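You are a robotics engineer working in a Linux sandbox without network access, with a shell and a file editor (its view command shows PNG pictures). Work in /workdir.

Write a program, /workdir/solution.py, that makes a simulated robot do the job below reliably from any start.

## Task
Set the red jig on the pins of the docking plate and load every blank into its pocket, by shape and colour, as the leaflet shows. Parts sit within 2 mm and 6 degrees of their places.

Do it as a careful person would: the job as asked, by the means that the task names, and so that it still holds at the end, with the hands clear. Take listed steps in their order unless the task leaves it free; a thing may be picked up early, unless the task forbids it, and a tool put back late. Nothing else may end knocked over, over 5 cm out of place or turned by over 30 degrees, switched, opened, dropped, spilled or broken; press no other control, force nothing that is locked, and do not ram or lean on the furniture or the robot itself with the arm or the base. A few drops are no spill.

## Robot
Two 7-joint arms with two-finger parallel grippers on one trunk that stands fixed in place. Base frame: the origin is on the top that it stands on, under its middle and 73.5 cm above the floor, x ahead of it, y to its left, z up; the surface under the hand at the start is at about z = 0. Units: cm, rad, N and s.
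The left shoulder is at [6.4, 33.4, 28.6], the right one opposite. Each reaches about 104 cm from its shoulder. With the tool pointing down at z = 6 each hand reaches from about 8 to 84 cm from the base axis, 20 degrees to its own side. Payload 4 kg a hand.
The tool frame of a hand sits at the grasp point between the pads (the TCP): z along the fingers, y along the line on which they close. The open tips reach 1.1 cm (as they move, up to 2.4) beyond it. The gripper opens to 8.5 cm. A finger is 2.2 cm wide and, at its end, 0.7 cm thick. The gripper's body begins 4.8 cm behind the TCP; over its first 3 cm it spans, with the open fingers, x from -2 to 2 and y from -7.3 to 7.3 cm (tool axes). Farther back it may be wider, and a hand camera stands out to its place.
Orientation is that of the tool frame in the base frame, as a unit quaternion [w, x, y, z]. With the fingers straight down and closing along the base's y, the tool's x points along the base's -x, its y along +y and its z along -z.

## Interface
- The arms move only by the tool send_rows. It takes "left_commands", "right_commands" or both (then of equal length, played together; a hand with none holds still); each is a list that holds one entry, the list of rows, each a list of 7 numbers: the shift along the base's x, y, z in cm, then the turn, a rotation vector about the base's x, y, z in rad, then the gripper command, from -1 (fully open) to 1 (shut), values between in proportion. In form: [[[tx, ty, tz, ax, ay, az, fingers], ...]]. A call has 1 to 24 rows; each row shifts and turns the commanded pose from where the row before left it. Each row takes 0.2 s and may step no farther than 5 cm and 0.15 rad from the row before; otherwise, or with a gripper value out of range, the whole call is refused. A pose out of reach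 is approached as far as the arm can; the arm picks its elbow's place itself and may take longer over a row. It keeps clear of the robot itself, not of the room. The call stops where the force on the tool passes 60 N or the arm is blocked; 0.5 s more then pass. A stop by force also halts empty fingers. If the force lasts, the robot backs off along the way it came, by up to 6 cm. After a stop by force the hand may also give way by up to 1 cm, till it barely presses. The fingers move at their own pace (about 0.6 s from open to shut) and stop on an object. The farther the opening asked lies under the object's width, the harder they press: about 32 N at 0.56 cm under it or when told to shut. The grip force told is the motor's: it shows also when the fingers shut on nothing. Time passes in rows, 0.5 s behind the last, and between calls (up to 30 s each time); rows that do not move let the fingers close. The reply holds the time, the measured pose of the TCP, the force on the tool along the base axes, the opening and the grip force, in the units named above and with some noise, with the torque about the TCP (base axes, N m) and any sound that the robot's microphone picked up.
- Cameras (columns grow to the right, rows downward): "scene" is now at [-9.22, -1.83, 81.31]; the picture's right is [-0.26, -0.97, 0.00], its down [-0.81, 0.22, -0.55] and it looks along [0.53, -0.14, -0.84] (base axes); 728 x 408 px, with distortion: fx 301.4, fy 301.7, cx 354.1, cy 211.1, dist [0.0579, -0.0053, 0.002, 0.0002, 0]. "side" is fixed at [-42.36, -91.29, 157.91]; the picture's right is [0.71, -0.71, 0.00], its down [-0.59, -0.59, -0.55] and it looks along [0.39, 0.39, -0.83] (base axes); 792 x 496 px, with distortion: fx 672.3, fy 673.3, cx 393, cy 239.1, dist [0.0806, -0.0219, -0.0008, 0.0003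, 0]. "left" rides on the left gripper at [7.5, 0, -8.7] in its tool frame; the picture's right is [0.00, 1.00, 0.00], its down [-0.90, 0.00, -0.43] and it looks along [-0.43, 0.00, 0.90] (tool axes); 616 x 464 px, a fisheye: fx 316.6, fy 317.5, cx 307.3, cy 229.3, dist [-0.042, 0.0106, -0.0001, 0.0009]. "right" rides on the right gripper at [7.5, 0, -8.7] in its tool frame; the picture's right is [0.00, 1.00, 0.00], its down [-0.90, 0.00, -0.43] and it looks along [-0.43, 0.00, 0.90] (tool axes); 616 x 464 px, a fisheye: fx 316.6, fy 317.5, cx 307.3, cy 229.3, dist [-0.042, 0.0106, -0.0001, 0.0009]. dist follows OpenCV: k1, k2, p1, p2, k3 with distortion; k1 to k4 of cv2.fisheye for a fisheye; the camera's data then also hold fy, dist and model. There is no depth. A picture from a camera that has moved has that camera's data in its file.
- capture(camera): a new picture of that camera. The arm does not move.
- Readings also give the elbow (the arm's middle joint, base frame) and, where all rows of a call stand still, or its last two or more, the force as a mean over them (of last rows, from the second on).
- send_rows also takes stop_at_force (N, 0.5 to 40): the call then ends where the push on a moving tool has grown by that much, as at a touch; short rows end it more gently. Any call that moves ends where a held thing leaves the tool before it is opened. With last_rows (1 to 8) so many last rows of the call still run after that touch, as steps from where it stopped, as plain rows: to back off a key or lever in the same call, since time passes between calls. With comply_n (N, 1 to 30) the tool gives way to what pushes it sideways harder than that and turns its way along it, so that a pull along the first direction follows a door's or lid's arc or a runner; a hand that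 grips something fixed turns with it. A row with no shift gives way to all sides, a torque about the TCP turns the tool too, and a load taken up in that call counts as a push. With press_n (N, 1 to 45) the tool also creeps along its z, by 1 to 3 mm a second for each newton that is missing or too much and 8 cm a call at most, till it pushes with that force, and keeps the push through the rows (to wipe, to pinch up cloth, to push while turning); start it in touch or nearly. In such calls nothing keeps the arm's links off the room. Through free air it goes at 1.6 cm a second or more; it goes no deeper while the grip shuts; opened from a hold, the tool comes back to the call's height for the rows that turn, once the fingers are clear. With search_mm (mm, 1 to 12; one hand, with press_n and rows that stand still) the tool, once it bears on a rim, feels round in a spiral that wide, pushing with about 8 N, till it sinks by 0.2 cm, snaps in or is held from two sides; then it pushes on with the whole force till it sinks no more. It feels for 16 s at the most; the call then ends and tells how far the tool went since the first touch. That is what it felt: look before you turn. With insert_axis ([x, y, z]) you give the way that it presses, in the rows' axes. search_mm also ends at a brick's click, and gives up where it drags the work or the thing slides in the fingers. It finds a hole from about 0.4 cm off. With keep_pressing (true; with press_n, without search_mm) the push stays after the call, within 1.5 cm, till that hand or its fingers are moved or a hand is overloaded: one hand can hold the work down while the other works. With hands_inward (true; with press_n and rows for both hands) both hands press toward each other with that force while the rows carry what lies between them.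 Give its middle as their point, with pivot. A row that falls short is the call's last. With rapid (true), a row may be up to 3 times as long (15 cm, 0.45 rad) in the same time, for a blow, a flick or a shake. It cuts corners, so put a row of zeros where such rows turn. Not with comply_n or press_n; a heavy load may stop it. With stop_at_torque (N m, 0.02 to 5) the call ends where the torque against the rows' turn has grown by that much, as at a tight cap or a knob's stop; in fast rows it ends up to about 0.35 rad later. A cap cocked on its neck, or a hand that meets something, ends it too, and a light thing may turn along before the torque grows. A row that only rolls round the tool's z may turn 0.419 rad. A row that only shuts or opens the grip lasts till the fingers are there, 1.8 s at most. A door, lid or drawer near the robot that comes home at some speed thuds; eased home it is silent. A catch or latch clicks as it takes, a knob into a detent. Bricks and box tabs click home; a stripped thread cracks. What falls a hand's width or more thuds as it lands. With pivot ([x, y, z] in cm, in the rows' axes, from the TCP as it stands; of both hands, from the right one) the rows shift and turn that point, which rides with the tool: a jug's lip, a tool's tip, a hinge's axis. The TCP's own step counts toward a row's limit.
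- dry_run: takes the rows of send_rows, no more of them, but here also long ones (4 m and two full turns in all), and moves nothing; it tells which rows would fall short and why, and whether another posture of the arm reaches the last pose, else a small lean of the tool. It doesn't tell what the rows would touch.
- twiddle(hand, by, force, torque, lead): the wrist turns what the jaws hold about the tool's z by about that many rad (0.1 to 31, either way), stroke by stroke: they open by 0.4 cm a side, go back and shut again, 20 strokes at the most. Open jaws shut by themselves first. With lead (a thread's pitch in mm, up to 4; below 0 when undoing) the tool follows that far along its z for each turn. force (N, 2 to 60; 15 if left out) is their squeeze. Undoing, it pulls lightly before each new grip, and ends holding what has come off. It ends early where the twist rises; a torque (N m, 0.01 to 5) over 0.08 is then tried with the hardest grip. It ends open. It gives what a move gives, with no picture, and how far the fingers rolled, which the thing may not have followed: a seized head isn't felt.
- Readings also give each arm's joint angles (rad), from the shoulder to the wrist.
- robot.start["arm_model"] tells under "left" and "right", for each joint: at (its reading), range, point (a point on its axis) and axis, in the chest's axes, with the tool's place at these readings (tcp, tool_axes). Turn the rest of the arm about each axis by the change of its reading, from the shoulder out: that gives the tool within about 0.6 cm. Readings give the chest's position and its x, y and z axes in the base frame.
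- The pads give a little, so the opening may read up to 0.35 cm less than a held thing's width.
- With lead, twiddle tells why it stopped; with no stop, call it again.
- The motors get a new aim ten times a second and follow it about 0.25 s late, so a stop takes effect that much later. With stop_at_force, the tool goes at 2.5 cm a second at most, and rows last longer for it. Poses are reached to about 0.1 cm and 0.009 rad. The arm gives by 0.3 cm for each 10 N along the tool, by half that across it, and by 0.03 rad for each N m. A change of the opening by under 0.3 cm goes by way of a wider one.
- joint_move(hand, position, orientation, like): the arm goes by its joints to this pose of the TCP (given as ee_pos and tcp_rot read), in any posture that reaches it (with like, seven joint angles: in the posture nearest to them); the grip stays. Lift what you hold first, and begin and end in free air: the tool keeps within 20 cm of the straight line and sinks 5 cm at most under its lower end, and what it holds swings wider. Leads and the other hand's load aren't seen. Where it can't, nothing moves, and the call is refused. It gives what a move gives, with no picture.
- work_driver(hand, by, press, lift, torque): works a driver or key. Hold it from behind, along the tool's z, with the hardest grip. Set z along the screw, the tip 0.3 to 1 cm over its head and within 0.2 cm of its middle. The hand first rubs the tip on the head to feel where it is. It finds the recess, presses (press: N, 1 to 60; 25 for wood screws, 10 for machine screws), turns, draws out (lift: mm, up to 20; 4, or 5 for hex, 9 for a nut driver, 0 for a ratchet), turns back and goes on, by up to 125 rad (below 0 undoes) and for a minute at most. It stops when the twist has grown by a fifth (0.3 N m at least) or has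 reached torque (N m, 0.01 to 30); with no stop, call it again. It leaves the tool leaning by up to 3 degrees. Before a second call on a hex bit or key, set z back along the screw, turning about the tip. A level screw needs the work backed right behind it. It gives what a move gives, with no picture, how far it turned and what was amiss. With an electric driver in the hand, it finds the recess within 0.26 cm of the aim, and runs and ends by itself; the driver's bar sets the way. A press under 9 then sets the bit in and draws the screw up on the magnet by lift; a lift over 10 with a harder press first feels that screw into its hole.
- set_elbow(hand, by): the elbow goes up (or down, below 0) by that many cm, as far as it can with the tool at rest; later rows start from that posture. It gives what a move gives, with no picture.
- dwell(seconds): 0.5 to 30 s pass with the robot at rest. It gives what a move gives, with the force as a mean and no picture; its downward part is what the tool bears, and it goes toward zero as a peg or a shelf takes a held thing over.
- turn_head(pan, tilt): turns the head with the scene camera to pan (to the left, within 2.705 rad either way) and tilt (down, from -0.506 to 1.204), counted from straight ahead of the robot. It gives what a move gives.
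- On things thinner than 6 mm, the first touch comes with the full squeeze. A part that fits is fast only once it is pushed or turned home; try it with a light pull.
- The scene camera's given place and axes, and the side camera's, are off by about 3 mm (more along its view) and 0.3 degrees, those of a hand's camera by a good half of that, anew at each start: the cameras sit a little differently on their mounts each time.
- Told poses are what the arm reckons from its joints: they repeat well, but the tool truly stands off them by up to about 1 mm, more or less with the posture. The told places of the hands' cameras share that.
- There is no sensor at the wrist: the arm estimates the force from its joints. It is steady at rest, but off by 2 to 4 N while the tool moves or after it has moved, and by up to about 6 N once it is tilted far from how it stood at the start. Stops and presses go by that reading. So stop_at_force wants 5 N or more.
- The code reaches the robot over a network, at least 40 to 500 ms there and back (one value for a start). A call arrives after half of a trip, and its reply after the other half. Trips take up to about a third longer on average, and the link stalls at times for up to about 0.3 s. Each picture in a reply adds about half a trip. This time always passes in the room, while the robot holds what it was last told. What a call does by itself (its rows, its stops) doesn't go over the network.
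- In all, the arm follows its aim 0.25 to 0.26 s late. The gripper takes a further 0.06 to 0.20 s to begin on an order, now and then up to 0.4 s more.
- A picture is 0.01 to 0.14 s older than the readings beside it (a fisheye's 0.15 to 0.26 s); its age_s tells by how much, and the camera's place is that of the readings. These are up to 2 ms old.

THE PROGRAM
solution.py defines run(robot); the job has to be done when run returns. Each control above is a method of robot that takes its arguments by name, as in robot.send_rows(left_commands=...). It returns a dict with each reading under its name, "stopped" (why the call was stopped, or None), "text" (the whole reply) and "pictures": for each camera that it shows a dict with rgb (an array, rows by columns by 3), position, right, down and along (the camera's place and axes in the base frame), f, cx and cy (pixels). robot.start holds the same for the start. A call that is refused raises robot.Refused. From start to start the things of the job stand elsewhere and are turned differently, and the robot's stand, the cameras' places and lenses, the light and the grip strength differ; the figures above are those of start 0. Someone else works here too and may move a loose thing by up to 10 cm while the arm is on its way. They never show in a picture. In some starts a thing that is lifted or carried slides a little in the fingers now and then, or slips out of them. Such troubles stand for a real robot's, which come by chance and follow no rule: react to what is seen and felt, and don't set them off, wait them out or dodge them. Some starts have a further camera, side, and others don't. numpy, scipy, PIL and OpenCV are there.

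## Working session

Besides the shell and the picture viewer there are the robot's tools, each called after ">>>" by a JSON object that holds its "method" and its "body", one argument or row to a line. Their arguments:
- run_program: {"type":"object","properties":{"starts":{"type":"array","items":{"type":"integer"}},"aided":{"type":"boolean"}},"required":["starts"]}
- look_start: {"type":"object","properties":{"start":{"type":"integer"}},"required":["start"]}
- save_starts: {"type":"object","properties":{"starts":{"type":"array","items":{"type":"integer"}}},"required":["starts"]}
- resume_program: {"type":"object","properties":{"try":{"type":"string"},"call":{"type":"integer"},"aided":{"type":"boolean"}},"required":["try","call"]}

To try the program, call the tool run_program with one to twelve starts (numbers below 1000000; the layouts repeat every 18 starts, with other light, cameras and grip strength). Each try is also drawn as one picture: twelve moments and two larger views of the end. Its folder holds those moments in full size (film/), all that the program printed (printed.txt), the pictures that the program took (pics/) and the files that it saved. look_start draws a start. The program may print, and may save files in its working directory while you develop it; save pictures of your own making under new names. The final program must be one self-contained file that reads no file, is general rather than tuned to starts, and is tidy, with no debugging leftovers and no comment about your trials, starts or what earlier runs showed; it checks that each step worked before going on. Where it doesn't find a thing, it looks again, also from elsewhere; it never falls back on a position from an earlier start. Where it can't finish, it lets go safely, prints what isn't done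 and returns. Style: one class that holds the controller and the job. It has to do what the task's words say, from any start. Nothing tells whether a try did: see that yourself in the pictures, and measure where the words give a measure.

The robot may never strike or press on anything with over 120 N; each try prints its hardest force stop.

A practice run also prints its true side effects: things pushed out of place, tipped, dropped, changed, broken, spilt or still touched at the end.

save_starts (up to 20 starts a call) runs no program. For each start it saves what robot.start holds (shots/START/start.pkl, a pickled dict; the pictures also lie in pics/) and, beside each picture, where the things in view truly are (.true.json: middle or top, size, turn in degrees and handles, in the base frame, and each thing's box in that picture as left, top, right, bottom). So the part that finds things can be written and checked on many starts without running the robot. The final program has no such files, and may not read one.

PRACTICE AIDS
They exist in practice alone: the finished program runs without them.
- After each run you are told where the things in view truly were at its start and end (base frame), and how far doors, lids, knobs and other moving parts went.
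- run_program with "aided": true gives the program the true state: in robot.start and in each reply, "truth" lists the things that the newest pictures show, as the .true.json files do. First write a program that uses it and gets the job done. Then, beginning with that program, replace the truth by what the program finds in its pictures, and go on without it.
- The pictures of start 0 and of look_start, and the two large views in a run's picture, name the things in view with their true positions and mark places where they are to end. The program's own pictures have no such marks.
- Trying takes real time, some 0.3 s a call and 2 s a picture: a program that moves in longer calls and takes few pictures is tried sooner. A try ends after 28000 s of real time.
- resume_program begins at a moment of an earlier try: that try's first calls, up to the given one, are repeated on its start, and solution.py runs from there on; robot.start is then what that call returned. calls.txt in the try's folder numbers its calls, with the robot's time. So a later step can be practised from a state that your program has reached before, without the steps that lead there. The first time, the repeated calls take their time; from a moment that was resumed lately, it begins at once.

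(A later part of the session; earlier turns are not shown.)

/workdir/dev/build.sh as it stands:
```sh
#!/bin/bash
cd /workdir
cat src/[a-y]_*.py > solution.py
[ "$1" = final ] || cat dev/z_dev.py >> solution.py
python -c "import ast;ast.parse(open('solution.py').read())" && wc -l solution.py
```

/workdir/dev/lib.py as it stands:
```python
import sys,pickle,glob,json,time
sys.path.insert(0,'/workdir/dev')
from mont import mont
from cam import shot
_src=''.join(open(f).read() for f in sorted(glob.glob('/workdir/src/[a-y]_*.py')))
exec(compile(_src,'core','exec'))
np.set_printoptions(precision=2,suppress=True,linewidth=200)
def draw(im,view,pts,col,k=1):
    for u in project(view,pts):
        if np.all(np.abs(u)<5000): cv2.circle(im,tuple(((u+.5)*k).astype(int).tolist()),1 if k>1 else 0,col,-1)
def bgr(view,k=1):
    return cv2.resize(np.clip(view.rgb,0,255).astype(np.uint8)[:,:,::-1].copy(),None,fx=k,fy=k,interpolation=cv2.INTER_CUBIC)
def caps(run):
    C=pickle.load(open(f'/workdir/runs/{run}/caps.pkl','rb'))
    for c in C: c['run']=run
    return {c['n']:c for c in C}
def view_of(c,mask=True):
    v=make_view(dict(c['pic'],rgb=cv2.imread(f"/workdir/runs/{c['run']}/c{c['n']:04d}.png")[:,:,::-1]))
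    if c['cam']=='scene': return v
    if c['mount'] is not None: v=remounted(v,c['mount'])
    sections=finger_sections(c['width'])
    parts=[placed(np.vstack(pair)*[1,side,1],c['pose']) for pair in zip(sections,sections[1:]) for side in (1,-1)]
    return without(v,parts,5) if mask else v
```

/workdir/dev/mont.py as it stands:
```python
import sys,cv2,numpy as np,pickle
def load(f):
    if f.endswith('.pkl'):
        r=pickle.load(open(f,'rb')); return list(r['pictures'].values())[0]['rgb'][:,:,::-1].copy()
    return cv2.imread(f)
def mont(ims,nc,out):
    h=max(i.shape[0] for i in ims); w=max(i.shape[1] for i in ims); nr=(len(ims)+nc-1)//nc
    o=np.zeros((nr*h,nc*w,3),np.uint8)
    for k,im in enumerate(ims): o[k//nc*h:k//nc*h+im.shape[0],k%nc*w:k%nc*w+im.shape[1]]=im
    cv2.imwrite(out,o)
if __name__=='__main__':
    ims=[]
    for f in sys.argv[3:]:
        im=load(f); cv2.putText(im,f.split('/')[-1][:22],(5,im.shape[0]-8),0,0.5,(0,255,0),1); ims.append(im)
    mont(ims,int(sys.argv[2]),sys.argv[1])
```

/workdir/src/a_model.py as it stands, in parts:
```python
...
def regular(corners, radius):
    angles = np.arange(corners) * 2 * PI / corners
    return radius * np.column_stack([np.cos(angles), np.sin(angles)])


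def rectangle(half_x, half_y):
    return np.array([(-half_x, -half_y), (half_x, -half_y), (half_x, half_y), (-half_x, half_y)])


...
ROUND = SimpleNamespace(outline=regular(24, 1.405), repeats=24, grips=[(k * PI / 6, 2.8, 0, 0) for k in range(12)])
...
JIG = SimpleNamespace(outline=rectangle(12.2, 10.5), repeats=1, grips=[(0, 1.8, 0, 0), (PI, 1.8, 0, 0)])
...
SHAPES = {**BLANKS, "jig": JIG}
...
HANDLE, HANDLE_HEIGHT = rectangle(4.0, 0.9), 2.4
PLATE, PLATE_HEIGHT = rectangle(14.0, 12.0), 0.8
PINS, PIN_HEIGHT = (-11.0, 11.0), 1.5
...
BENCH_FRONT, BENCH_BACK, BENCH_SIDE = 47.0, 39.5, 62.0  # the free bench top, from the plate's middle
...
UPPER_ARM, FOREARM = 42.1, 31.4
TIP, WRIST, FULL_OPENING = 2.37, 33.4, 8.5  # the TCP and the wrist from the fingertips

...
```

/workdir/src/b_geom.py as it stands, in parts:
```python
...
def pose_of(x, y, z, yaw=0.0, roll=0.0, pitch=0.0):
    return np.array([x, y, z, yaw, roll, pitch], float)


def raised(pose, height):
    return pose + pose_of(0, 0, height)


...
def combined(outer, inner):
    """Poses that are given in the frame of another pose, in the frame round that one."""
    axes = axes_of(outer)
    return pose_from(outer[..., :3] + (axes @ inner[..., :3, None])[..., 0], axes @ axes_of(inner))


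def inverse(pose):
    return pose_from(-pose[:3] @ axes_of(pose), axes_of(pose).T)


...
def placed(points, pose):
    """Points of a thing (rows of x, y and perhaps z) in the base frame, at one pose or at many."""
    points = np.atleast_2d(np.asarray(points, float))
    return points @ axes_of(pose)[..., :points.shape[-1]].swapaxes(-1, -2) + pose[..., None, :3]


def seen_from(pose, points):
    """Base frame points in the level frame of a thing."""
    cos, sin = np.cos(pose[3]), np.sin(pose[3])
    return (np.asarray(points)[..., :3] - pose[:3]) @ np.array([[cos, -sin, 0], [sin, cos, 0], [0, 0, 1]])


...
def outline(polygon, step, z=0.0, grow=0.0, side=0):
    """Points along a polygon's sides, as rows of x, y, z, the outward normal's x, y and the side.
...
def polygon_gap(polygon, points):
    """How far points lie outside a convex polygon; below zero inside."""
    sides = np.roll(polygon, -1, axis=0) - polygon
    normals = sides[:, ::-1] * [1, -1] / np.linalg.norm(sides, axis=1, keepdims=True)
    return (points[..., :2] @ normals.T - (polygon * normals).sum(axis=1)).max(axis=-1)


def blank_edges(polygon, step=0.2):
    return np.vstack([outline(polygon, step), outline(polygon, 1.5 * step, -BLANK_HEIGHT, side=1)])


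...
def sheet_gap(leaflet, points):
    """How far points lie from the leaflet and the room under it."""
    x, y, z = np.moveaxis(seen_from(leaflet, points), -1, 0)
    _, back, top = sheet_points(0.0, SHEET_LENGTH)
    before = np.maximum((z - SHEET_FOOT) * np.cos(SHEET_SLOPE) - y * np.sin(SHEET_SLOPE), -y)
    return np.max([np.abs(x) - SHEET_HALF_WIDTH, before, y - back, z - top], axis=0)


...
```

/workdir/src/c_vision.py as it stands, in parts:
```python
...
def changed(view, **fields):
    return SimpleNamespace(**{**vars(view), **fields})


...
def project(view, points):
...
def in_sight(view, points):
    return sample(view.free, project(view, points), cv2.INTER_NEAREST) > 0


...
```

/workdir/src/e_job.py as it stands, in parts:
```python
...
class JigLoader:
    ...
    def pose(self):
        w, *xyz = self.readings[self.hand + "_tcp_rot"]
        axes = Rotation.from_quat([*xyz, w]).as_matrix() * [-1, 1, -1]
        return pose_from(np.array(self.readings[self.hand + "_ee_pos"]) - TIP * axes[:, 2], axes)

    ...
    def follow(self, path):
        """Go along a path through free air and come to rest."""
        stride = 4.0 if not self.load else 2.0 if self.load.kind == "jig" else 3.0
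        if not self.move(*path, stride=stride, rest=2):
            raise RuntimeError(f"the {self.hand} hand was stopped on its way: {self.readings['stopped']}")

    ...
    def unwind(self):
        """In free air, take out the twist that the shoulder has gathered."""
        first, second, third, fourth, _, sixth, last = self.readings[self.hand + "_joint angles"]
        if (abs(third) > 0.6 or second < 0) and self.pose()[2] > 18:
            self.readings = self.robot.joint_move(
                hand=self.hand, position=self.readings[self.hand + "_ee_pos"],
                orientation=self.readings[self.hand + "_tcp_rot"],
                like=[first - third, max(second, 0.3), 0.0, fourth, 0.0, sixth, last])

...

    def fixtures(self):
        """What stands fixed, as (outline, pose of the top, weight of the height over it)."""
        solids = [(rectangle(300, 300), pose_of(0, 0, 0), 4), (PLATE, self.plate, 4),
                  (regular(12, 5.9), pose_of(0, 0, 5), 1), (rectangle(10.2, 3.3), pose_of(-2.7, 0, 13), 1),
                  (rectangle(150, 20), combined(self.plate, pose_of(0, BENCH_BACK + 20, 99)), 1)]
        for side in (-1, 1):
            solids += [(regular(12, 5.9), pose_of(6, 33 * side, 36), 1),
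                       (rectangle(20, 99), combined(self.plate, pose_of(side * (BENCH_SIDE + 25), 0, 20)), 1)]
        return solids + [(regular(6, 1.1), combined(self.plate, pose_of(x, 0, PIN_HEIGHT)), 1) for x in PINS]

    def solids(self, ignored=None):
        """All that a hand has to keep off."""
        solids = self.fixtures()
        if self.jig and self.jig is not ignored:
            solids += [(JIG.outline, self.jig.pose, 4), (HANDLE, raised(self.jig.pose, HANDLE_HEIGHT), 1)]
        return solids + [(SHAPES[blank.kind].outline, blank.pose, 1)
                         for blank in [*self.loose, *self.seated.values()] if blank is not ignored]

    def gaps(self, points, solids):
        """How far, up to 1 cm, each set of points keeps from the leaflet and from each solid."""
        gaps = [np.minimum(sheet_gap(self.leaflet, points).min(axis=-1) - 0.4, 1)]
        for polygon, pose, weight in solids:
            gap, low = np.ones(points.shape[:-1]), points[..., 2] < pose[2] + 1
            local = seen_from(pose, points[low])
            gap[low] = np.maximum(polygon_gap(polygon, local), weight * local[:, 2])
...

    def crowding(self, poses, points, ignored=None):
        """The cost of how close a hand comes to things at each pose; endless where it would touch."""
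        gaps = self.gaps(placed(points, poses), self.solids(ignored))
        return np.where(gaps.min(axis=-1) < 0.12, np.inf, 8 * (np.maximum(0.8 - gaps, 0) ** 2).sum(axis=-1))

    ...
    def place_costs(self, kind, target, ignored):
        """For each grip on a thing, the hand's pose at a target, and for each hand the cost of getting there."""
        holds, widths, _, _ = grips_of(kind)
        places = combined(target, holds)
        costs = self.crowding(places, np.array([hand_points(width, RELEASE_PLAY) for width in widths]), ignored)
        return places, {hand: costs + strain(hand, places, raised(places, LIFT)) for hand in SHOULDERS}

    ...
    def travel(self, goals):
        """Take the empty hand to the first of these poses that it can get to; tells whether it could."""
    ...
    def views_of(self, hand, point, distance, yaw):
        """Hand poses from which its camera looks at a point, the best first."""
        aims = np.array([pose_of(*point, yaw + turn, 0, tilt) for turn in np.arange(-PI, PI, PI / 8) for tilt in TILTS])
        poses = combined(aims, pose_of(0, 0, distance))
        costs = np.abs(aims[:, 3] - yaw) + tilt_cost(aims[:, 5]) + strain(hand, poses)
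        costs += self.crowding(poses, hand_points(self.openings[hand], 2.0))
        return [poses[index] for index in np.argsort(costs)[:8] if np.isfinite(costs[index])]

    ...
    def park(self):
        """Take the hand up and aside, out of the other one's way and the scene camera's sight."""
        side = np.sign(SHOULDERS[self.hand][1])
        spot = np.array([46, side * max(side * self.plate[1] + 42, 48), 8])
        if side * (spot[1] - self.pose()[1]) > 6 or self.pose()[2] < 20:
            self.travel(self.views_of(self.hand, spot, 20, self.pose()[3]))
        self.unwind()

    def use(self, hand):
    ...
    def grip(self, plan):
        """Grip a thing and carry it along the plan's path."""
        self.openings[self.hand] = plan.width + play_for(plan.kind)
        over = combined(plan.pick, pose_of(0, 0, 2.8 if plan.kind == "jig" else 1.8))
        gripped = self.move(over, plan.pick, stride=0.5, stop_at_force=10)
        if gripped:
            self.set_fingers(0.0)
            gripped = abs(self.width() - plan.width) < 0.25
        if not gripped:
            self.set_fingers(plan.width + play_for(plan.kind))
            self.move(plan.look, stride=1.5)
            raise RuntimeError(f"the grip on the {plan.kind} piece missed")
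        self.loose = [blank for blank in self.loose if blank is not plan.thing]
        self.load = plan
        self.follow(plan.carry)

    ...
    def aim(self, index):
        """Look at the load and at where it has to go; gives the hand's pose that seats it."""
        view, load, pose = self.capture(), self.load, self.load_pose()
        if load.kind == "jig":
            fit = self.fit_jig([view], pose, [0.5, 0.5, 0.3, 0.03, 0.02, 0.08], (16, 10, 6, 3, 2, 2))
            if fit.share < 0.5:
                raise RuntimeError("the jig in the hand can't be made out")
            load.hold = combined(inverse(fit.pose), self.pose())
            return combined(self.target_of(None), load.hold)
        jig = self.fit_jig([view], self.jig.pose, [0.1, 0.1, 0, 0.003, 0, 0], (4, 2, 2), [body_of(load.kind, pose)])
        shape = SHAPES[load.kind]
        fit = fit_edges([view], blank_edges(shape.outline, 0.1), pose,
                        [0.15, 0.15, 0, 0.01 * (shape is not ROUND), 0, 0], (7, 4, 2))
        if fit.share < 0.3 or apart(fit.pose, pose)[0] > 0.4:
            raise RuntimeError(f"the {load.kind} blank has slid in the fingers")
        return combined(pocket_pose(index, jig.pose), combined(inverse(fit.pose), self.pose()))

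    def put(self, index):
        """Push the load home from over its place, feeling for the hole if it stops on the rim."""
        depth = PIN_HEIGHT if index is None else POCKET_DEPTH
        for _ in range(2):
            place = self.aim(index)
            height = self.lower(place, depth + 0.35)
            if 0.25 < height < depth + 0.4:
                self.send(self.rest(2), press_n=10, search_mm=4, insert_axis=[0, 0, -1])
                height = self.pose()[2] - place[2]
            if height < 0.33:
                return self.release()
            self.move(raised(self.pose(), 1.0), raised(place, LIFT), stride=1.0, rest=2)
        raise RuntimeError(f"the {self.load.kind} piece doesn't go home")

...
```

View /workdir/dev/s1.png

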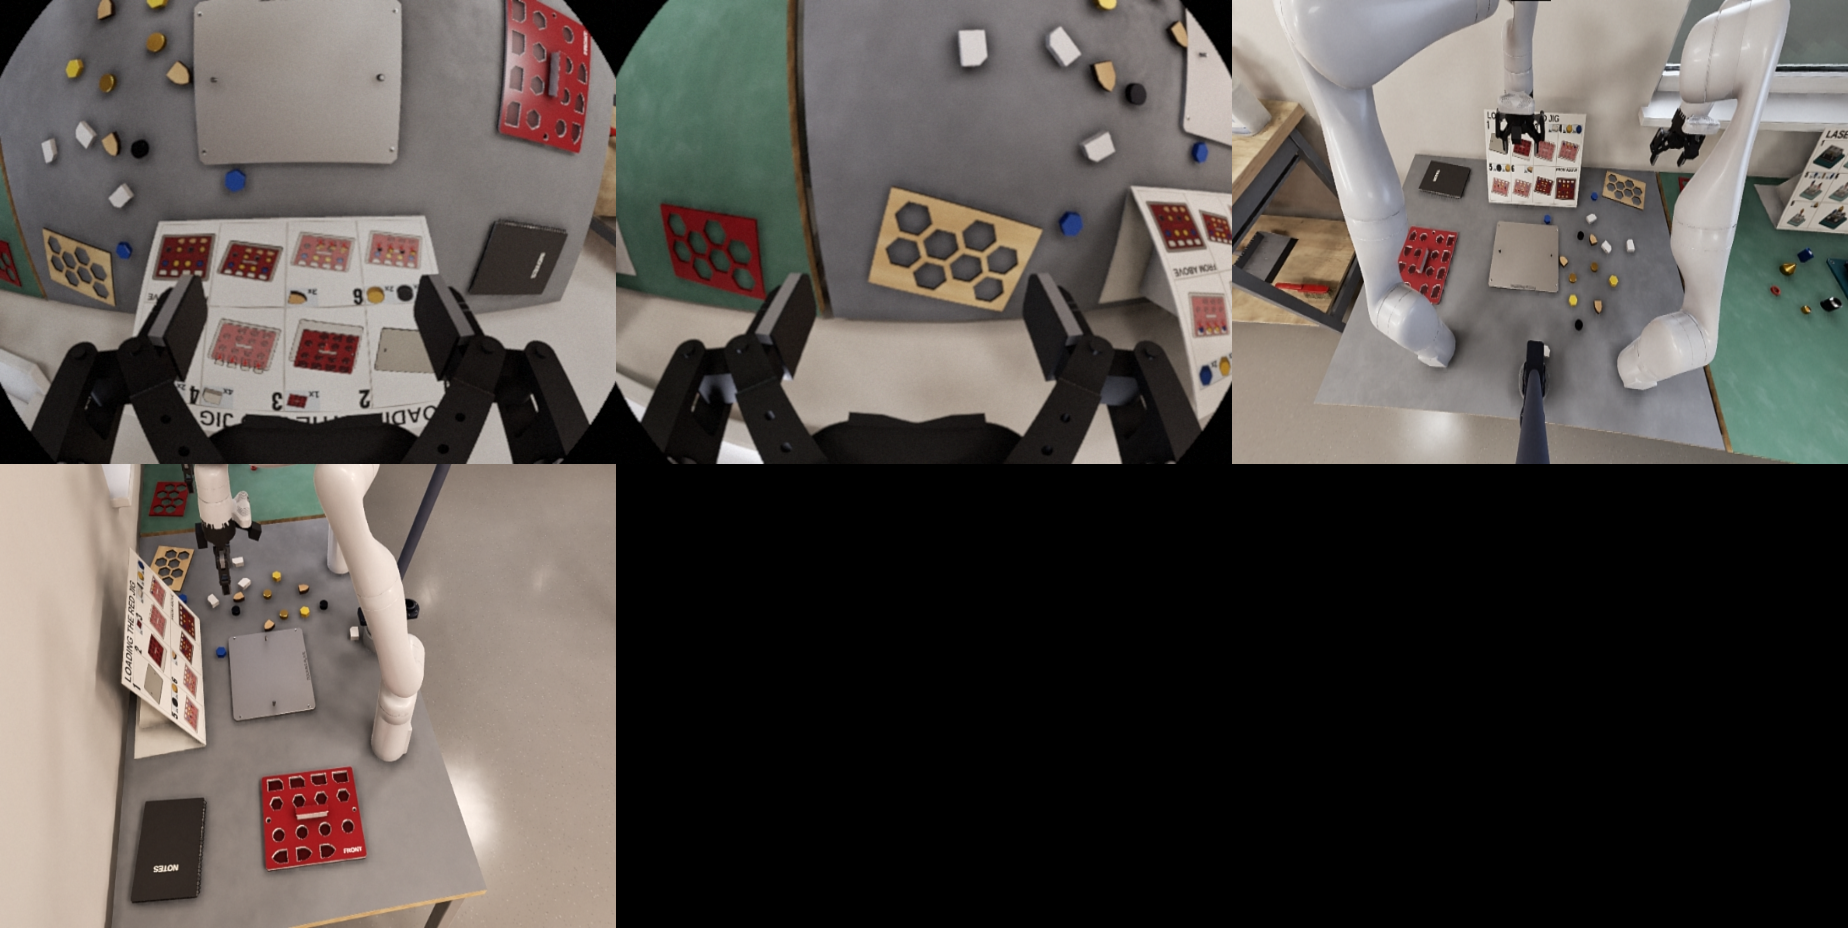

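```bash
cd /workdir && cut -c1-260 runs/005_start16/printed.txt | head -40; cat > dev/t3.py <<'E'
from lib import *
C=caps('007_start0')
best=[]
for n,c in C.items():
    v=view_of(c); p=np.array([[2,0,8.]]); 
    if in_sight(v,p)[0] and in_sight(v,np.array([[0,0,13.]]))[0] and np.linalg.norm(project(v,p)[0]-v.centre)<250: best.append((np.linalg.norm(v.place-p),n,v.place))
best.sort(key=lambda b:b[0]); sel=[]
for d,n,p in best:
    if all(np.linalg.norm(p-q)>7 for _,q in sel): sel.append((n,p))
ims=[]
for n,p in sel[:6]:
    v=view_of(C[n]); im=bgr(v,3); print(n,p)
    for z in (0,13): draw(im,v,placed(outline(rectangle(10.2,3.3),.5)[:,:3],pose_of(-2.7,0,z)),(0,255,0) if z else (0,255,255),3)
    draw(im,v,placed(outline(regular(24,5.9),.5)[:,:3],pose_of(0,0,5)),(0,0,255),3)
    u=(project(v,np.array([1,0,7.]))*3).astype(int); im=cv2.copyMakeBorder(im,300,300,300,300,0); ims.append(im[u[1]:u[1]+600,u[0]:u[0]+600])
while len(ims)%3: ims.append(0*ims[0])
cv2.imwrite('dev/s1.png',np.vstack([np.hstack(ims[i:i+3]) for i in range(0,len(ims),3)]))
E
python dev/t3.py
```

```text
send left 7 t 2.2 [39.98, 33.03, 25.02] [0.001, 0.002, 1.0, -0.001] F [-0.1, -2.2, 1.0] w 8.52 None [] real 1.47
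send left 12 t 5.2 [39.97, 32.96, 24.98] [0.002, 0.709, -0.705, -0.001] F [0.2, -1.6, -0.1] w 8.52 None [] real 2.02
send left 12 t 8.2 [39.96, 32.97, 24.99] [-0.002, 1.0, 0.001, 0.001] F [0.2, -0.9, 0.3] w 8.52 None [] real 2.33
send right 5 t 9.8 [39.94, -33.02, 24.94] [0.002, 0.0, 1.0, -0.002] F [1.6, -0.3, 2.6] w 8.52 None [] real 1.17
send right 12 t 12.8 [40.15, -33.0, 24.95] [0.004, 0.707, -0.707, -0.002] F [-0.8, -0.9, 2.0] w 8.52 None [] real 2.01
send right 12 t 15.8 [40.06, -33.02, 24.97] [0.0, 1.0, 0.002, 0.001] F [0.3, 0.3, 1.7] w 8.52 None [] real 2.51
time_s: 15.8
left_ee_pos: [39.95, 32.99, 24.97]
left_tcp_rot: [-0.002, 1.0, 0.0, 0.001]
left_contact_force: [0.7, -0.5, 0.2]
left_torque: [-0.02, 0.1, 0.03]
left_grip_width: 8.52
left_grip_force: 0.1
left_joint angles: [-0.049, 0.143, -0.056, 1.901, 0.012, 1.096, -0.01]
left_elbow: [11.89, 33.81, 70.21]
right_ee_pos: [40.06, -33.02, 24.97]
right_tcp_rot: [0.0, 1.0, 0.002, 0.001]
right_contact_force: [0.3, 0.3, 1.7]
right_torque: [0.17, 0.03, -0.15]
right_grip_width: 8.52
right_grip_force: 0.1
right_joint angles: [0.41, 0.145, 0.476, 1.913, -0.075, 1.101, 0.099]
right_elbow: [12.08, -30.99, 70.19]
right joints allow a turn about the tool's z of: [4.363, -2.967]
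chest position: [0.01, -0.0, 28.57]
chest axes: [[1.0, 0.0, 0.0], [0.0, 1.0, 0.0], [0.0, 0.0, 1.0]]
head pan, tilt: [0.077, 1.004]
send left 4 t 17.9 [39.97, 49.92, 25.09] [0.001, 1.0, -0.001, 0.002] F [0.3, -0.6, 0.4] w 8.52 None [] real 1.45
right (15.7, -28.2) az 26  23  23  23  23  23  23  23  23  23  23  23  23 
      # 41 right hand would fall short: row 2, 3 (row 2: joint 4 at its end (1 is at the shoulder); short by 8.0 cm and 0.157 rad; no clear posture reaches the last pose from here; it does with the tool turned by [-0.349, 0.401, 0.0] rad about the base axes)
      # 71 right hand would fall short: row 2, 3 (row 2: joint 4 at its end (1 is at the shoulder); short by 6.3 cm and 0.122 rad; no clear posture reaches the last pose from here; it does with the tool turned by [-0.489, 0.175, 0.0] rad about the base axes)
      # 101 right hand would fall short: row 2, 3 (row 2: joint 4 at its end (1 is at the shoulder); short by 6.3 cm and 0.122 rad; no clear posture reaches the last pose from here; it does with the tool turned by [-0.436, 0.297, 0.0] rad about the base axes)
      # 131 right hand would fall short: row 2, 3 (row 2: joint 4 at its end (1 is at the shoulder); short by 6.3 cm and 0.122 rad; no clear posture reaches the last pose from here; it does with the tool turned by [-0.349, 0.401, 0.0] rad about the base axes)
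      # 161 right hand would fall short: row 2, 3 (row 2: joint 4 at its end (1 is at the shoulder); short by 6.3 cm and 0.122 rad; no clear posture reaches the last pose from here; it does with the tool turned by [-0.489, 0.175, 0.0] rad about the base axes)
      # 191 right hand would fall short: row 2, 3 (row 2: joint 4 at its end (1 is at the shoulder); short by 6.3 cm and 0.122 rad; no clear posture reaches the last pose from here; it does with the tool turned by [-0.436, 0.297, 0.0] rad about the base axes)
      # 221 right hand would fall short: row 2, 3 (row 2: joint 4 at its end (1 is at the shoulder); short by 6.3 cm and 0.122 rad; no clear posture reaches the last pose from here; it does with the tool turned by [-0.349, 0.401, 0.0] rad about the base axes)
      # 251 right hand would fall short: row 2, 3 (row 2: joint 4 at its end (1 is at the shoulder); short by 6.3 cm and 0.122 rad; no clear posture reaches the last pose from here; it does with the tool turned by [0.175, 0.489, 0.0] rad about the base axes)
      # 281 right hand would fall short: row 2, 3 (row 2: joint 4 at its end (1 is at the shoulder); short by 6.9 cm and 0.14 rad; no clear posture reaches the last pose from here; it does with the tool turned by [-0.105, 0.506, 0.0] rad about the base axes)
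      # 311 right hand would fall short: row 2, 3 (row 2: joint 4 at its end (1 is at the shoulder); short by 6.9 cm and 0.14 rad; no clear posture reaches the last pose from here; it does with the tool turned by [-0.349, 0.401, 0.0] rad about the base axes)
      # 341 right hand would fall short: row 2, 3 (row 2: joint 4 at its end (1 is at the shoulder); short by 6.9 cm and 0.14 rad; no clear posture reaches the last pose from here; it does with the tool turned by [-0.489, 0.175, 0.0] rad about the base axes)
2013 [ 2.67  7.55 26.28]
2099 [14.59 -8.12 26.27]
1971 [15.18  2.48 31.22]
2007 [  5.05 -19.64  26.15]
2056 [17.32  9.56 31.21]
2050 [ 17.19 -12.52  31.2 ]
```

View /workdir/dev/s1.png

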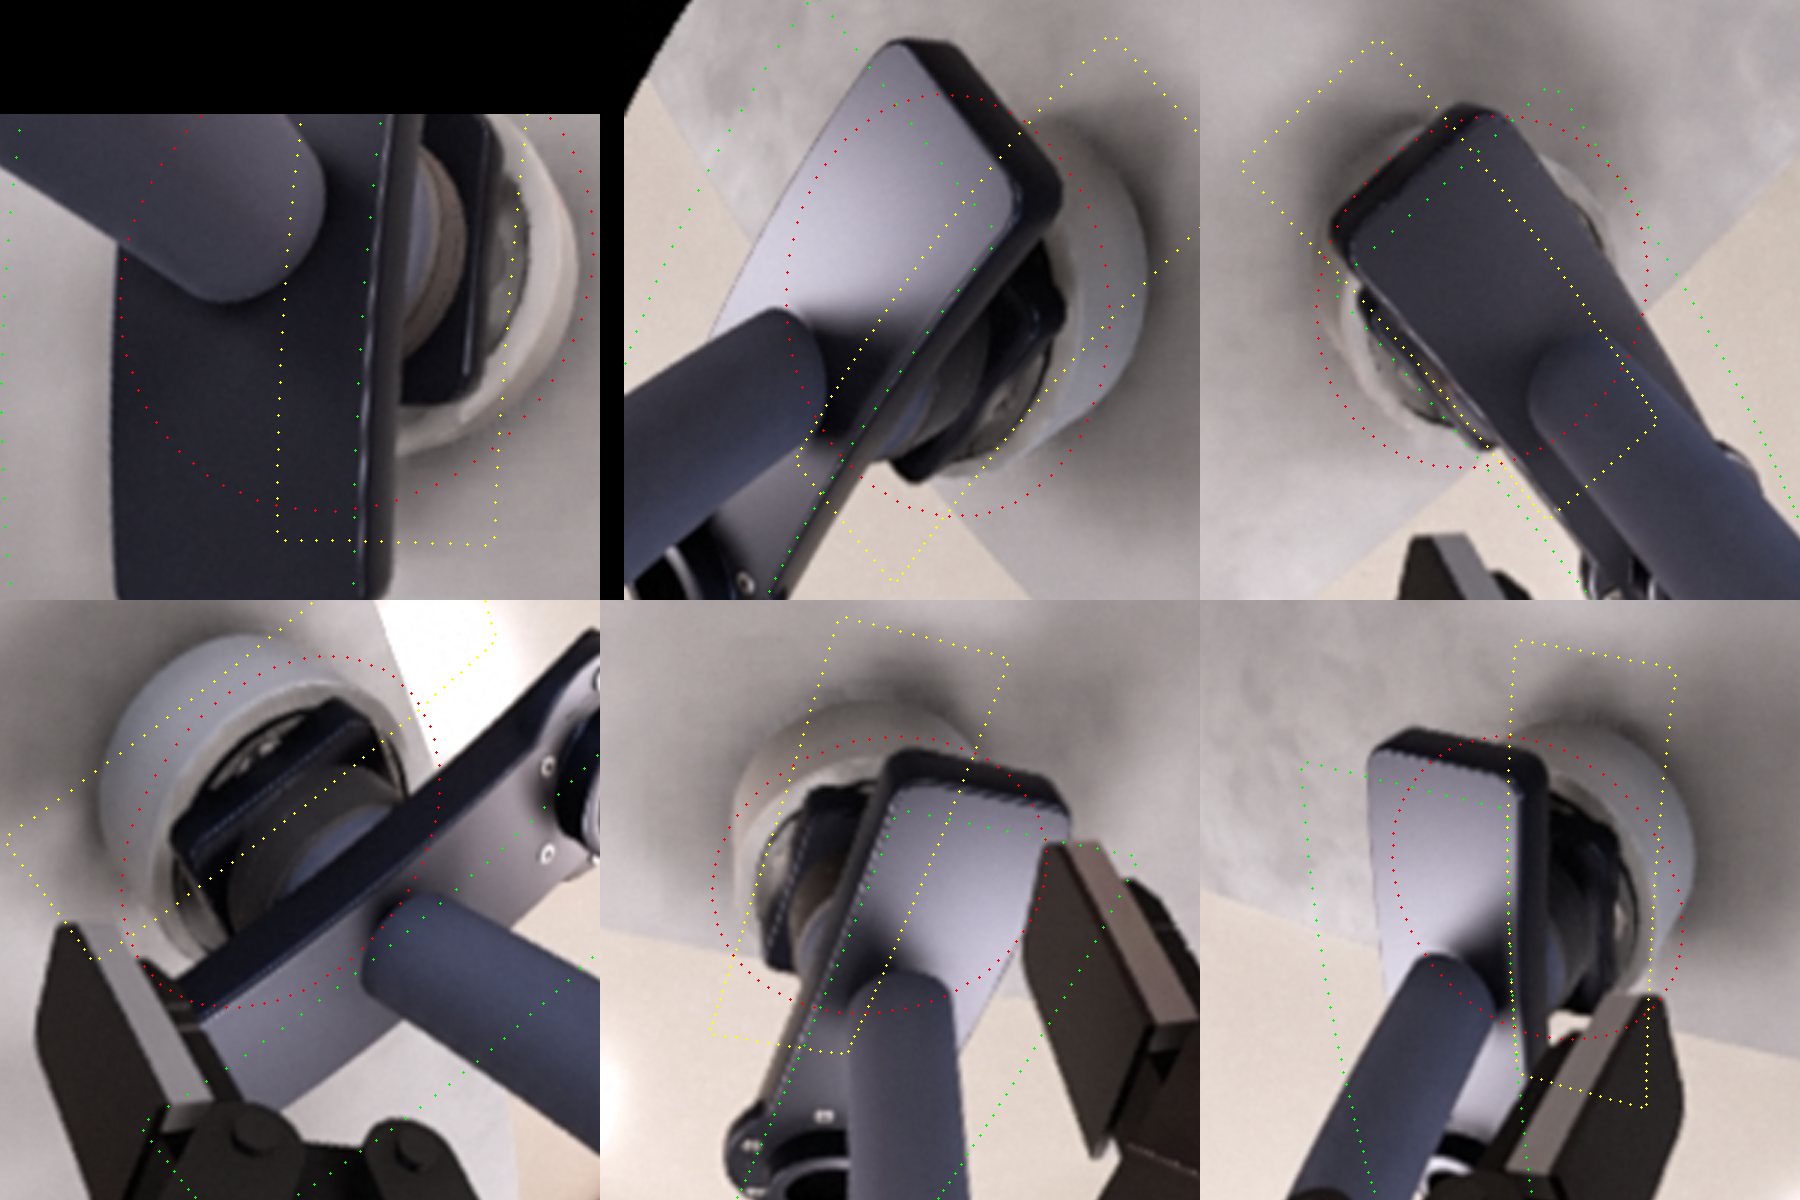

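```bash
cd /workdir && grep -E "^(right|left) \(" runs/005_start16/printed.txt | cut -c1-120 | grep -E "7.5|, -3" | head -40; grep -i "body" runs/005_start16/printed.txt | cut -c1-330 | head -5; cat > dev/t3.py <<'E'
from lib import *
from scipy.optimize import least_squares
C=caps('007_start0')
def px(n,x,y):
    v=view_of(C[n]); u=(project(v,np.array([1,0,7.]))*3).astype(int); return v,(np.array([x%600,y%600])+u-300)/3-.33
def tri(*obs):
    O=[px(*o) for o in obs]; r=least_squares(lambda p:np.concatenate([project(v,p)-u for v,u in O]),[3,0,8.]); return r.x,np.abs(r.fun).max()
print('top front a',tri((2056,900,783),(2050,1368,760),(2099,897,42),(1971,1350,250)))
print('top front b',tri((2056,1068,812),(2050,1520,790),(2099,1020,205),(1971,1487,120)))
print('top front a',tri((2056,900,783),(2050,1520,790),(2099,1020,205)))
print('top front b',tri((2056,1068,812),(2050,1368,760),(2099,897,42)))
print('pole foot',tri((2056,905,985),(2050,1445,965),(2099,785,350),(1971,1575,370)))
E
python dev/t3.py
```

```text
right (15.3, -33.8) az -5  23  23  23  23  23  23  23  23  23  23  23  23 
right (7.5, -3.2) az 87  3  ok  ok  ok  3  3  3  3  3  3  3  3 
right (14.7, -37.4) az -27  23  23  23  23  23  23  23  23  23  23  23  23 
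right (23, -33) az 0  23  23  23  23  23  23  23  23  23  23  23  23 
left (15.3, -33.8) az -82  23  23  23  23  23  23  23  23  23  23  23  23 
left (7.5, -3.2) az -88  3  3  3  3  3  3  3  ok  ok  3  3  3 
left (14.7, -37.4) az -83  123  123  123  123  123  123  123  123  123  123  123  123 
left (23, -33) az -76  ok  ok  ok  ok  ok  ok  ok  ok  ok  ok  ok  ok 
      # 102 right hand would fall short: row 3 (row 3: the arm would meet the robot's body; short by 3.1 cm and 0.0 rad; no clear posture reaches the last pose from here)
      # 222 right hand would fall short: row 3 (row 3: the arm would meet the robot's body; short by 7.2 cm and 0.0 rad; no clear posture reaches the last pose from here)
      # 252 right hand would fall short: row 3 (row 3: the arm would meet the robot's body; short by 8.3 cm and 0.0 rad; no clear posture reaches the last pose from here)
      # 282 right hand would fall short: row 3 (row 3: the arm would meet the robot's body; short by 3.1 cm and 0.0 rad; no clear posture reaches the last pose from here)
      # 312 right hand would fall short: row 3 (row 3: the arm would meet the robot's body; short by 1.2 cm and 0.0 rad; no clear posture reaches the last pose from here; it does with the tool turned by [-0.175, 0.192, 0.0] rad about the base axes)
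top front a (array([ 6.88,  2.55, 10.54]), np.float64(1.8066850865810125))
top front b (array([ 6.83, -2.26, 10.34]), np.float64(1.48644838488417))
top front a (array([3.63, 0.4 , 3.96]), np.float64(3.3371781122914115))
top front b (array([ 8.81, -0.09, 14.33]), np.float64(2.702906951819898))
pole foot (array([ 0.54,  0.16, 10.91]), np.float64(4.084399723124363))
```

```bash
cd /workdir && python - <<'E'
def sub(path, old, new, count=1):
    s=open(path).read(); assert old in s, (path, old); open(path,'w').write(s.replace(old,new,count))
e='src/e_job.py'; b='src/b_geom.py'; a='src/a_model.py'
s=open(e).read(); i=s.index('    def fixtures(self)'); j=s.index('    def crowding')
s=s[:i]+'''    def fixtures(self):
        """What stands fixed: the table, the plate and its pins, the wall, the neighbours and the robot's stand."""
        solids = [solid(rectangle(300, 300), pose_of(0, 0, 0), floor=True), solid(PLATE, self.plate, floor=True),
                  solid(rectangle(150, 20), combined(self.plate, pose_of(0, BENCH_BACK + 20, 99)))]
        solids += [solid(regular(6, 1.1), combined(self.plate, pose_of(x, 0, PIN_HEIGHT))) for x in PINS]
        solids += [solid(rectangle(20, 99), combined(self.plate, pose_of(side * (BENCH_SIDE + 25), 0, 20)))
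                   for side in (-1, 1)]
        return solids + [solid(polygon, pose_of(*top), depth) for polygon, top, depth in STAND]

    def solids(self, ignored=None):
        """All that a hand has to keep off."""
        solids = self.fixtures()
        if self.jig and self.jig is not ignored:
            solids += [solid(JIG.outline, self.jig.pose, floor=True),
                       solid(HANDLE, raised(self.jig.pose, HANDLE_HEIGHT))]
        return solids + [solid(SHAPES[blank.kind].outline, blank.pose)
                         for blank in [*self.loose, *self.seated.values()] if blank is not ignored]

    def gaps(self, points, solids):
        """How far, up to 1 cm, each set of points keeps from the leaflet and from each solid."""
        gaps = [sheet_gap(self.leaflet, points) - 0.4] + [solid_gap(body, points) for body in solids]
        return np.minimum(np.stack([gap.min(axis=-1) for gap in gaps], axis=-1), 1)

'''+s[j:]
s=s.replace('''        if side * (spot[1] - self.pose()[1]) > 6 or self.pose()[2] < 20:
            self.travel(self.views_of(self.hand, spot, 20, self.pose()[3]))
        self.unwind()
''','''        for _ in range(2):
            if side * (spot[1] - self.pose()[1]) > 6 or self.pose()[2] < 20:
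                self.travel(self.views_of(self.hand, spot, 20, self.pose()[3]))
            self.unwind()
''')
s=s.replace('''        if (abs(third) > 0.6 or second < 0) and self.pose()[2] > 18:
''','''        free = self.pose()[2] > 18 and sheet_gap(self.leaflet, self.pose()[:3]) > 10
        if free and (abs(third) > 0.6 or second < 0):
''')
open(e,'w').write(s)
sub(b,'''def blank_edges''','''def solid(polygon, pose, depth=99.0, floor=False):
    """An upright prism under a pose; a floor may be approached more closely from above."""
    return SimpleNamespace(polygon=polygon, pose=pose, depth=depth, weight=4 if floor else 1)


def solid_gap(body, points):
    """How far points lie from a solid; only right up to 1 cm."""
    gaps, low = np.ones(points.shape[:-1]), points[..., 2] < body.pose[2] + 1
    local = seen_from(body.pose, points[low])
    gaps[low] = np.max([polygon_gap(body.polygon, local), body.weight * local[:, 2], -body.depth - local[:, 2]], axis=0)
    return gaps


def blank_edges''')
sub(a,'''TIP, WRIST''','''STAND = [  # the arms' feet, and the mast's foot, neck, bracket and pole: outline, middle of the top, depth
    (regular(12, 5.7), (6, 33, 36), 36), (regular(12, 5.7), (6, -33, 36), 36), (regular(12, 5.5), (0, 0, 4.5), 4.5),
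    (rectangle(3.6, 3.6), (0, 0, 9), 9), (rectangle(10.1, 2.6), (-3, 0, 11), 3.5), (rectangle(7, 2), (-4.5, 0, 99), 90)]
TIP, WRIST''')
E
export OMP_NUM_THREADS=1 OPENBLAS_NUM_THREADS=1; python dev/mock.py 0 0 16 34 9 | cut -c1-330; (for s in 1 2; do python dev/mock.py 5 $s 0 1 2 3 4 5 6 7 8; done > dev/m1.log 2>&1 &);  for s in 1 2; do python dev/mock.py 5 $s 9 10 11 12 13 14 15 16 17; done > dev/m2.log 2>&1; sleep 10; cat dev/m1.log dev/m2.log | grep -v "^The jig is" | sed -E 's/ [a-z]+:(-?0\.(17|35))?\/-?[0-4]\b//g' | cut -c1-200
```

```text
The jig is docked and loaded.
== 16 seed 0 seated 15 cpu 8 sim 351 calls 179 caps 60 surveys 1 jigL:/-0 whi:/-2 whi:/-2 whi:/-2 whi:-0.35/6 blu:/-2 yel:/-1 yel:-0.17/-1 blu:/-1 gol:/-2 bla:/-2 gol:/-2 bla:-0.17/1 bee:/-2 bee:-0.35/-1 bee:/-1
The jig is docked and loaded.
== 34 seed 0 seated 15 cpu 8 sim 346 calls 179 caps 60 surveys 1 jigL:/-0 whi:/-2 whi:/-2 whi:/-2 whi:-0.35/6 blu:/-2 yel:/-1 yel:-0.17/-1 blu:/-2 gol:/-2 bla:/-2 gol:/-2 bla:-0.17/1 bee:/-2 bee:-0.35/-1 bee:/-1
The jig is docked and loaded.
== 9 seed 0 seated 15 cpu 8 sim 374 calls 189 caps 60 surveys 1 jigL:/-2 whi:/-2 whi:/-2 whi:/-2 whi:-0.78/8 blu:/-2 yel:-0.17/1 yel:/-1 blu:-0.17/-2 gol:-0.17/-1 bla:-0.17/0 gol:-0.78/6 bla:-0.35/-0 bee:-0.17/-0 bee:-0.35/-0 beeL:0.52/5
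== 0 seed 1 seated 15 cpu 8 sim 358 calls 185 caps 61 surveys 2 jigL:/-1 whi:-0.78/5 yel:-0.78/8 bla:-0.78/5
== 1 seed 1 seated 15 cpu 7 sim 336 calls 177 caps 60 surveys 1 jigL:/-0 bee:-0.52/3
== 2 seed 1 seated 15 cpu 8 sim 341 calls 181 caps 60 surveys 1 jigL:-0.17/0 bee:-0.52/3
== 3 seed 1 seated 15 cpu 8 sim 342 calls 179 caps 60 surveys 1 jigL:/-1 bee:-0.78/3
== 4 seed 1 seated 15 cpu 8 sim 355 calls 182 caps 60 surveys 1 jigL:/-0 bee:-0.52/4
== 5 seed 1 seated 15 cpu 8 sim 362 calls 184 caps 60 surveys 1 jigL:/-0 bee:-0.52/4
== 6 seed 1 seated 15 cpu 7 sim 345 calls 183 caps 63 surveys 4 jigL:/-2 bee:-0.52/3
== 7 seed 1 seated 15 cpu 7 sim 357 calls 184 caps 61 surveys 2 jigL:/-2
== 8 seed 1 seated 15 cpu 7 sim 348 calls 182 caps 61 surveys 2 jigL:/-2 bee:-0.52/9
== 0 seed 2 seated 15 cpu 9 sim 351 calls 181 caps 60 surveys 1 jigL:/-1 whi:-0.52/2
== 1 seed 2 seated 15 cpu 8 sim 340 calls 181 caps 63 surveys 4 jigL:/-0
== 2 seed 2 seated 15 cpu 8 sim 342 calls 180 caps 60 surveys 1 jigL:-0.17/0 yel:-0.52/3 bee:-0.78/7
== 3 seed 2 seated 15 cpu 9 sim 356 calls 185 caps 64 surveys 5 jigL:/-1 bla:-0.52/2 bee:-0.78/9
== 4 seed 2 seated 15 cpu 7 sim 367 calls 192 caps 64 surveys 5 jigL:/-0 bee:-0.52/3
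== 5 seed 2 seated 15 cpu 8 sim 352 calls 181 caps 60 surveys 1 jigL:/-0 bee:-0.52/4
== 6 seed 2 seated 15 cpu 7 sim 343 calls 178 caps 60 surveys 1 jigL:/-2
== 7 seed 2 seated 15 cpu 7 sim 355 calls 182 caps 60 surveys 1 jigL:/-2 bla:-0.52/3
== 8 seed 2 seated 15 cpu 7 sim 345 calls 181 caps 60 surveys 1 jigL:/-2 bla:-0.52/3 bee:-0.78/11
== 9 seed 1 seated 15 cpu 9 sim 363 calls 185 caps 60 surveys 1 jigL:/-2 whi:-0.78/7 yel:-0.52/4 gol:-0.78/6 beeL:0.52/5
== 10 seed 1 seated 15 cpu 7 sim 342 calls 180 caps 60 surveys 1 jigL:/-2 bee:-0.52/1
== 11 seed 1 seated 15 cpu 9 sim 360 calls 183 caps 61 surveys 2 jigL:/-1 whi:-0.52/3 bla:-0.52/2 bla:-0.52/4 bee:-0.52/2
== 12 seed 1 seated 15 cpu 8 sim 378 calls 189 caps 60 surveys 1 jigL:-0.17/-0 yelL:-0.17/5 bla:-0.52/3
== 13 seed 1 seated 15 cpu 8 sim 338 calls 176 caps 60 surveys 1 jigL:-0.17/-0 bee:-0.52/3
== 14 seed 1 seated 15 cpu 8 sim 356 calls 183 caps 61 surveys 2 jigL:/-2 bla:-0.52/4 bee:-0.52/2
== 15 seed 1 seated 15 cpu 7 sim 337 calls 178 caps 60 surveys 1 jigL:/-1 yel:-0.52/3 bla:-0.52/4
== 16 seed 1 seated 15 cpu 8 sim 347 calls 178 caps 60 surveys 1 jigL:/-0 whi:-0.35/6 bee:-0.52/2
== 17 seed 1 seated 15 cpu 8 sim 347 calls 179 caps 60 surveys 1 jigL:-0.17/-0 bla:-0.52/2
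== 9 seed 2 seated 15 cpu 9 sim 373 calls 188 caps 60 surveys 1 jigL:/-2 whi:-0.78/6 gol:-0.78/6 beeL:0.52/5
== 10 seed 2 seated 15 cpu 8 sim 341 calls 179 caps 60 surveys 1 jigL:/-2 bla:-0.52/2 bee:-0.78/4
== 11 seed 2 seated 15 cpu 8 sim 355 calls 181 caps 60 surveys 1 jigL:/-1 bla:-0.52/2 bee:-0.52/1
== 12 seed 2 seated 15 cpu 8 sim 362 calls 182 caps 60 surveys 1 jigL:-0.17/-0 bee:-0.52/4
== 13 seed 2 seated 15 cpu 7 sim 344 calls 177 caps 60 surveys 1 jigL:-0.17/-0 bee:-0.52/3
== 14 seed 2 seated 15 cpu 7 sim 354 calls 181 caps 60 surveys 1 jigL:/-2 bla:-0.52/4
== 15 seed 2 seated 15 cpu 7 sim 335 calls 178 caps 60 surveys 1 jigL:/-1 whi:-0.52/4
== 16 seed 2 seated 15 cpu 6 sim 343 calls 176 caps 60 surveys 1 jigL:/-0 bla:-0.52/3
== 17 seed 2 seated 15 cpu 6 sim 363 calls 188 caps 64 surveys 5 jigL:-0.17/-0 bla:-0.52/2
```

```bash
cd /workdir && python - <<'E'
def sub(path, old, new, count=1):
    s=open(path).read(); assert old in s, (path, old); open(path,'w').write(s.replace(old,new,count))
e='src/e_job.py'
sub(e,'''        self.load = plan
        self.follow(plan.carry)''','''        miss = combined(inverse(plan.pick), self.pose()) * [1, 0, 1, 0, 0, 1]  # the fingers square up the rest
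        self.load = changed(plan, hold=combined(plan.hold, miss))
        self.follow(plan.carry)''')
sub(e,'''        return places, {hand:''','''        costs += 25 * np.maximum(-holds[:, 5] - 0.45, 0)  # too flat a view to aim by
        return places, {hand:''')
sub(e,"self.jig.pose, [0.1, 0.1, 0, 0.003, 0, 0], (4, 2, 2)","self.jig.pose, [0.1, 0.1, 0.03, 0.003, 0, 0], (4, 2, 2)")
sub(e,"[0.15, 0.15, 0, 0.01 * (shape is not ROUND), 0, 0], (7, 4, 2))","[0.1, 0.1, 0.04, 0.01 * (shape is not ROUND), 0, 0], (7, 4, 2))")
E
dev/build.sh
```

```text
1429 solution.py
```

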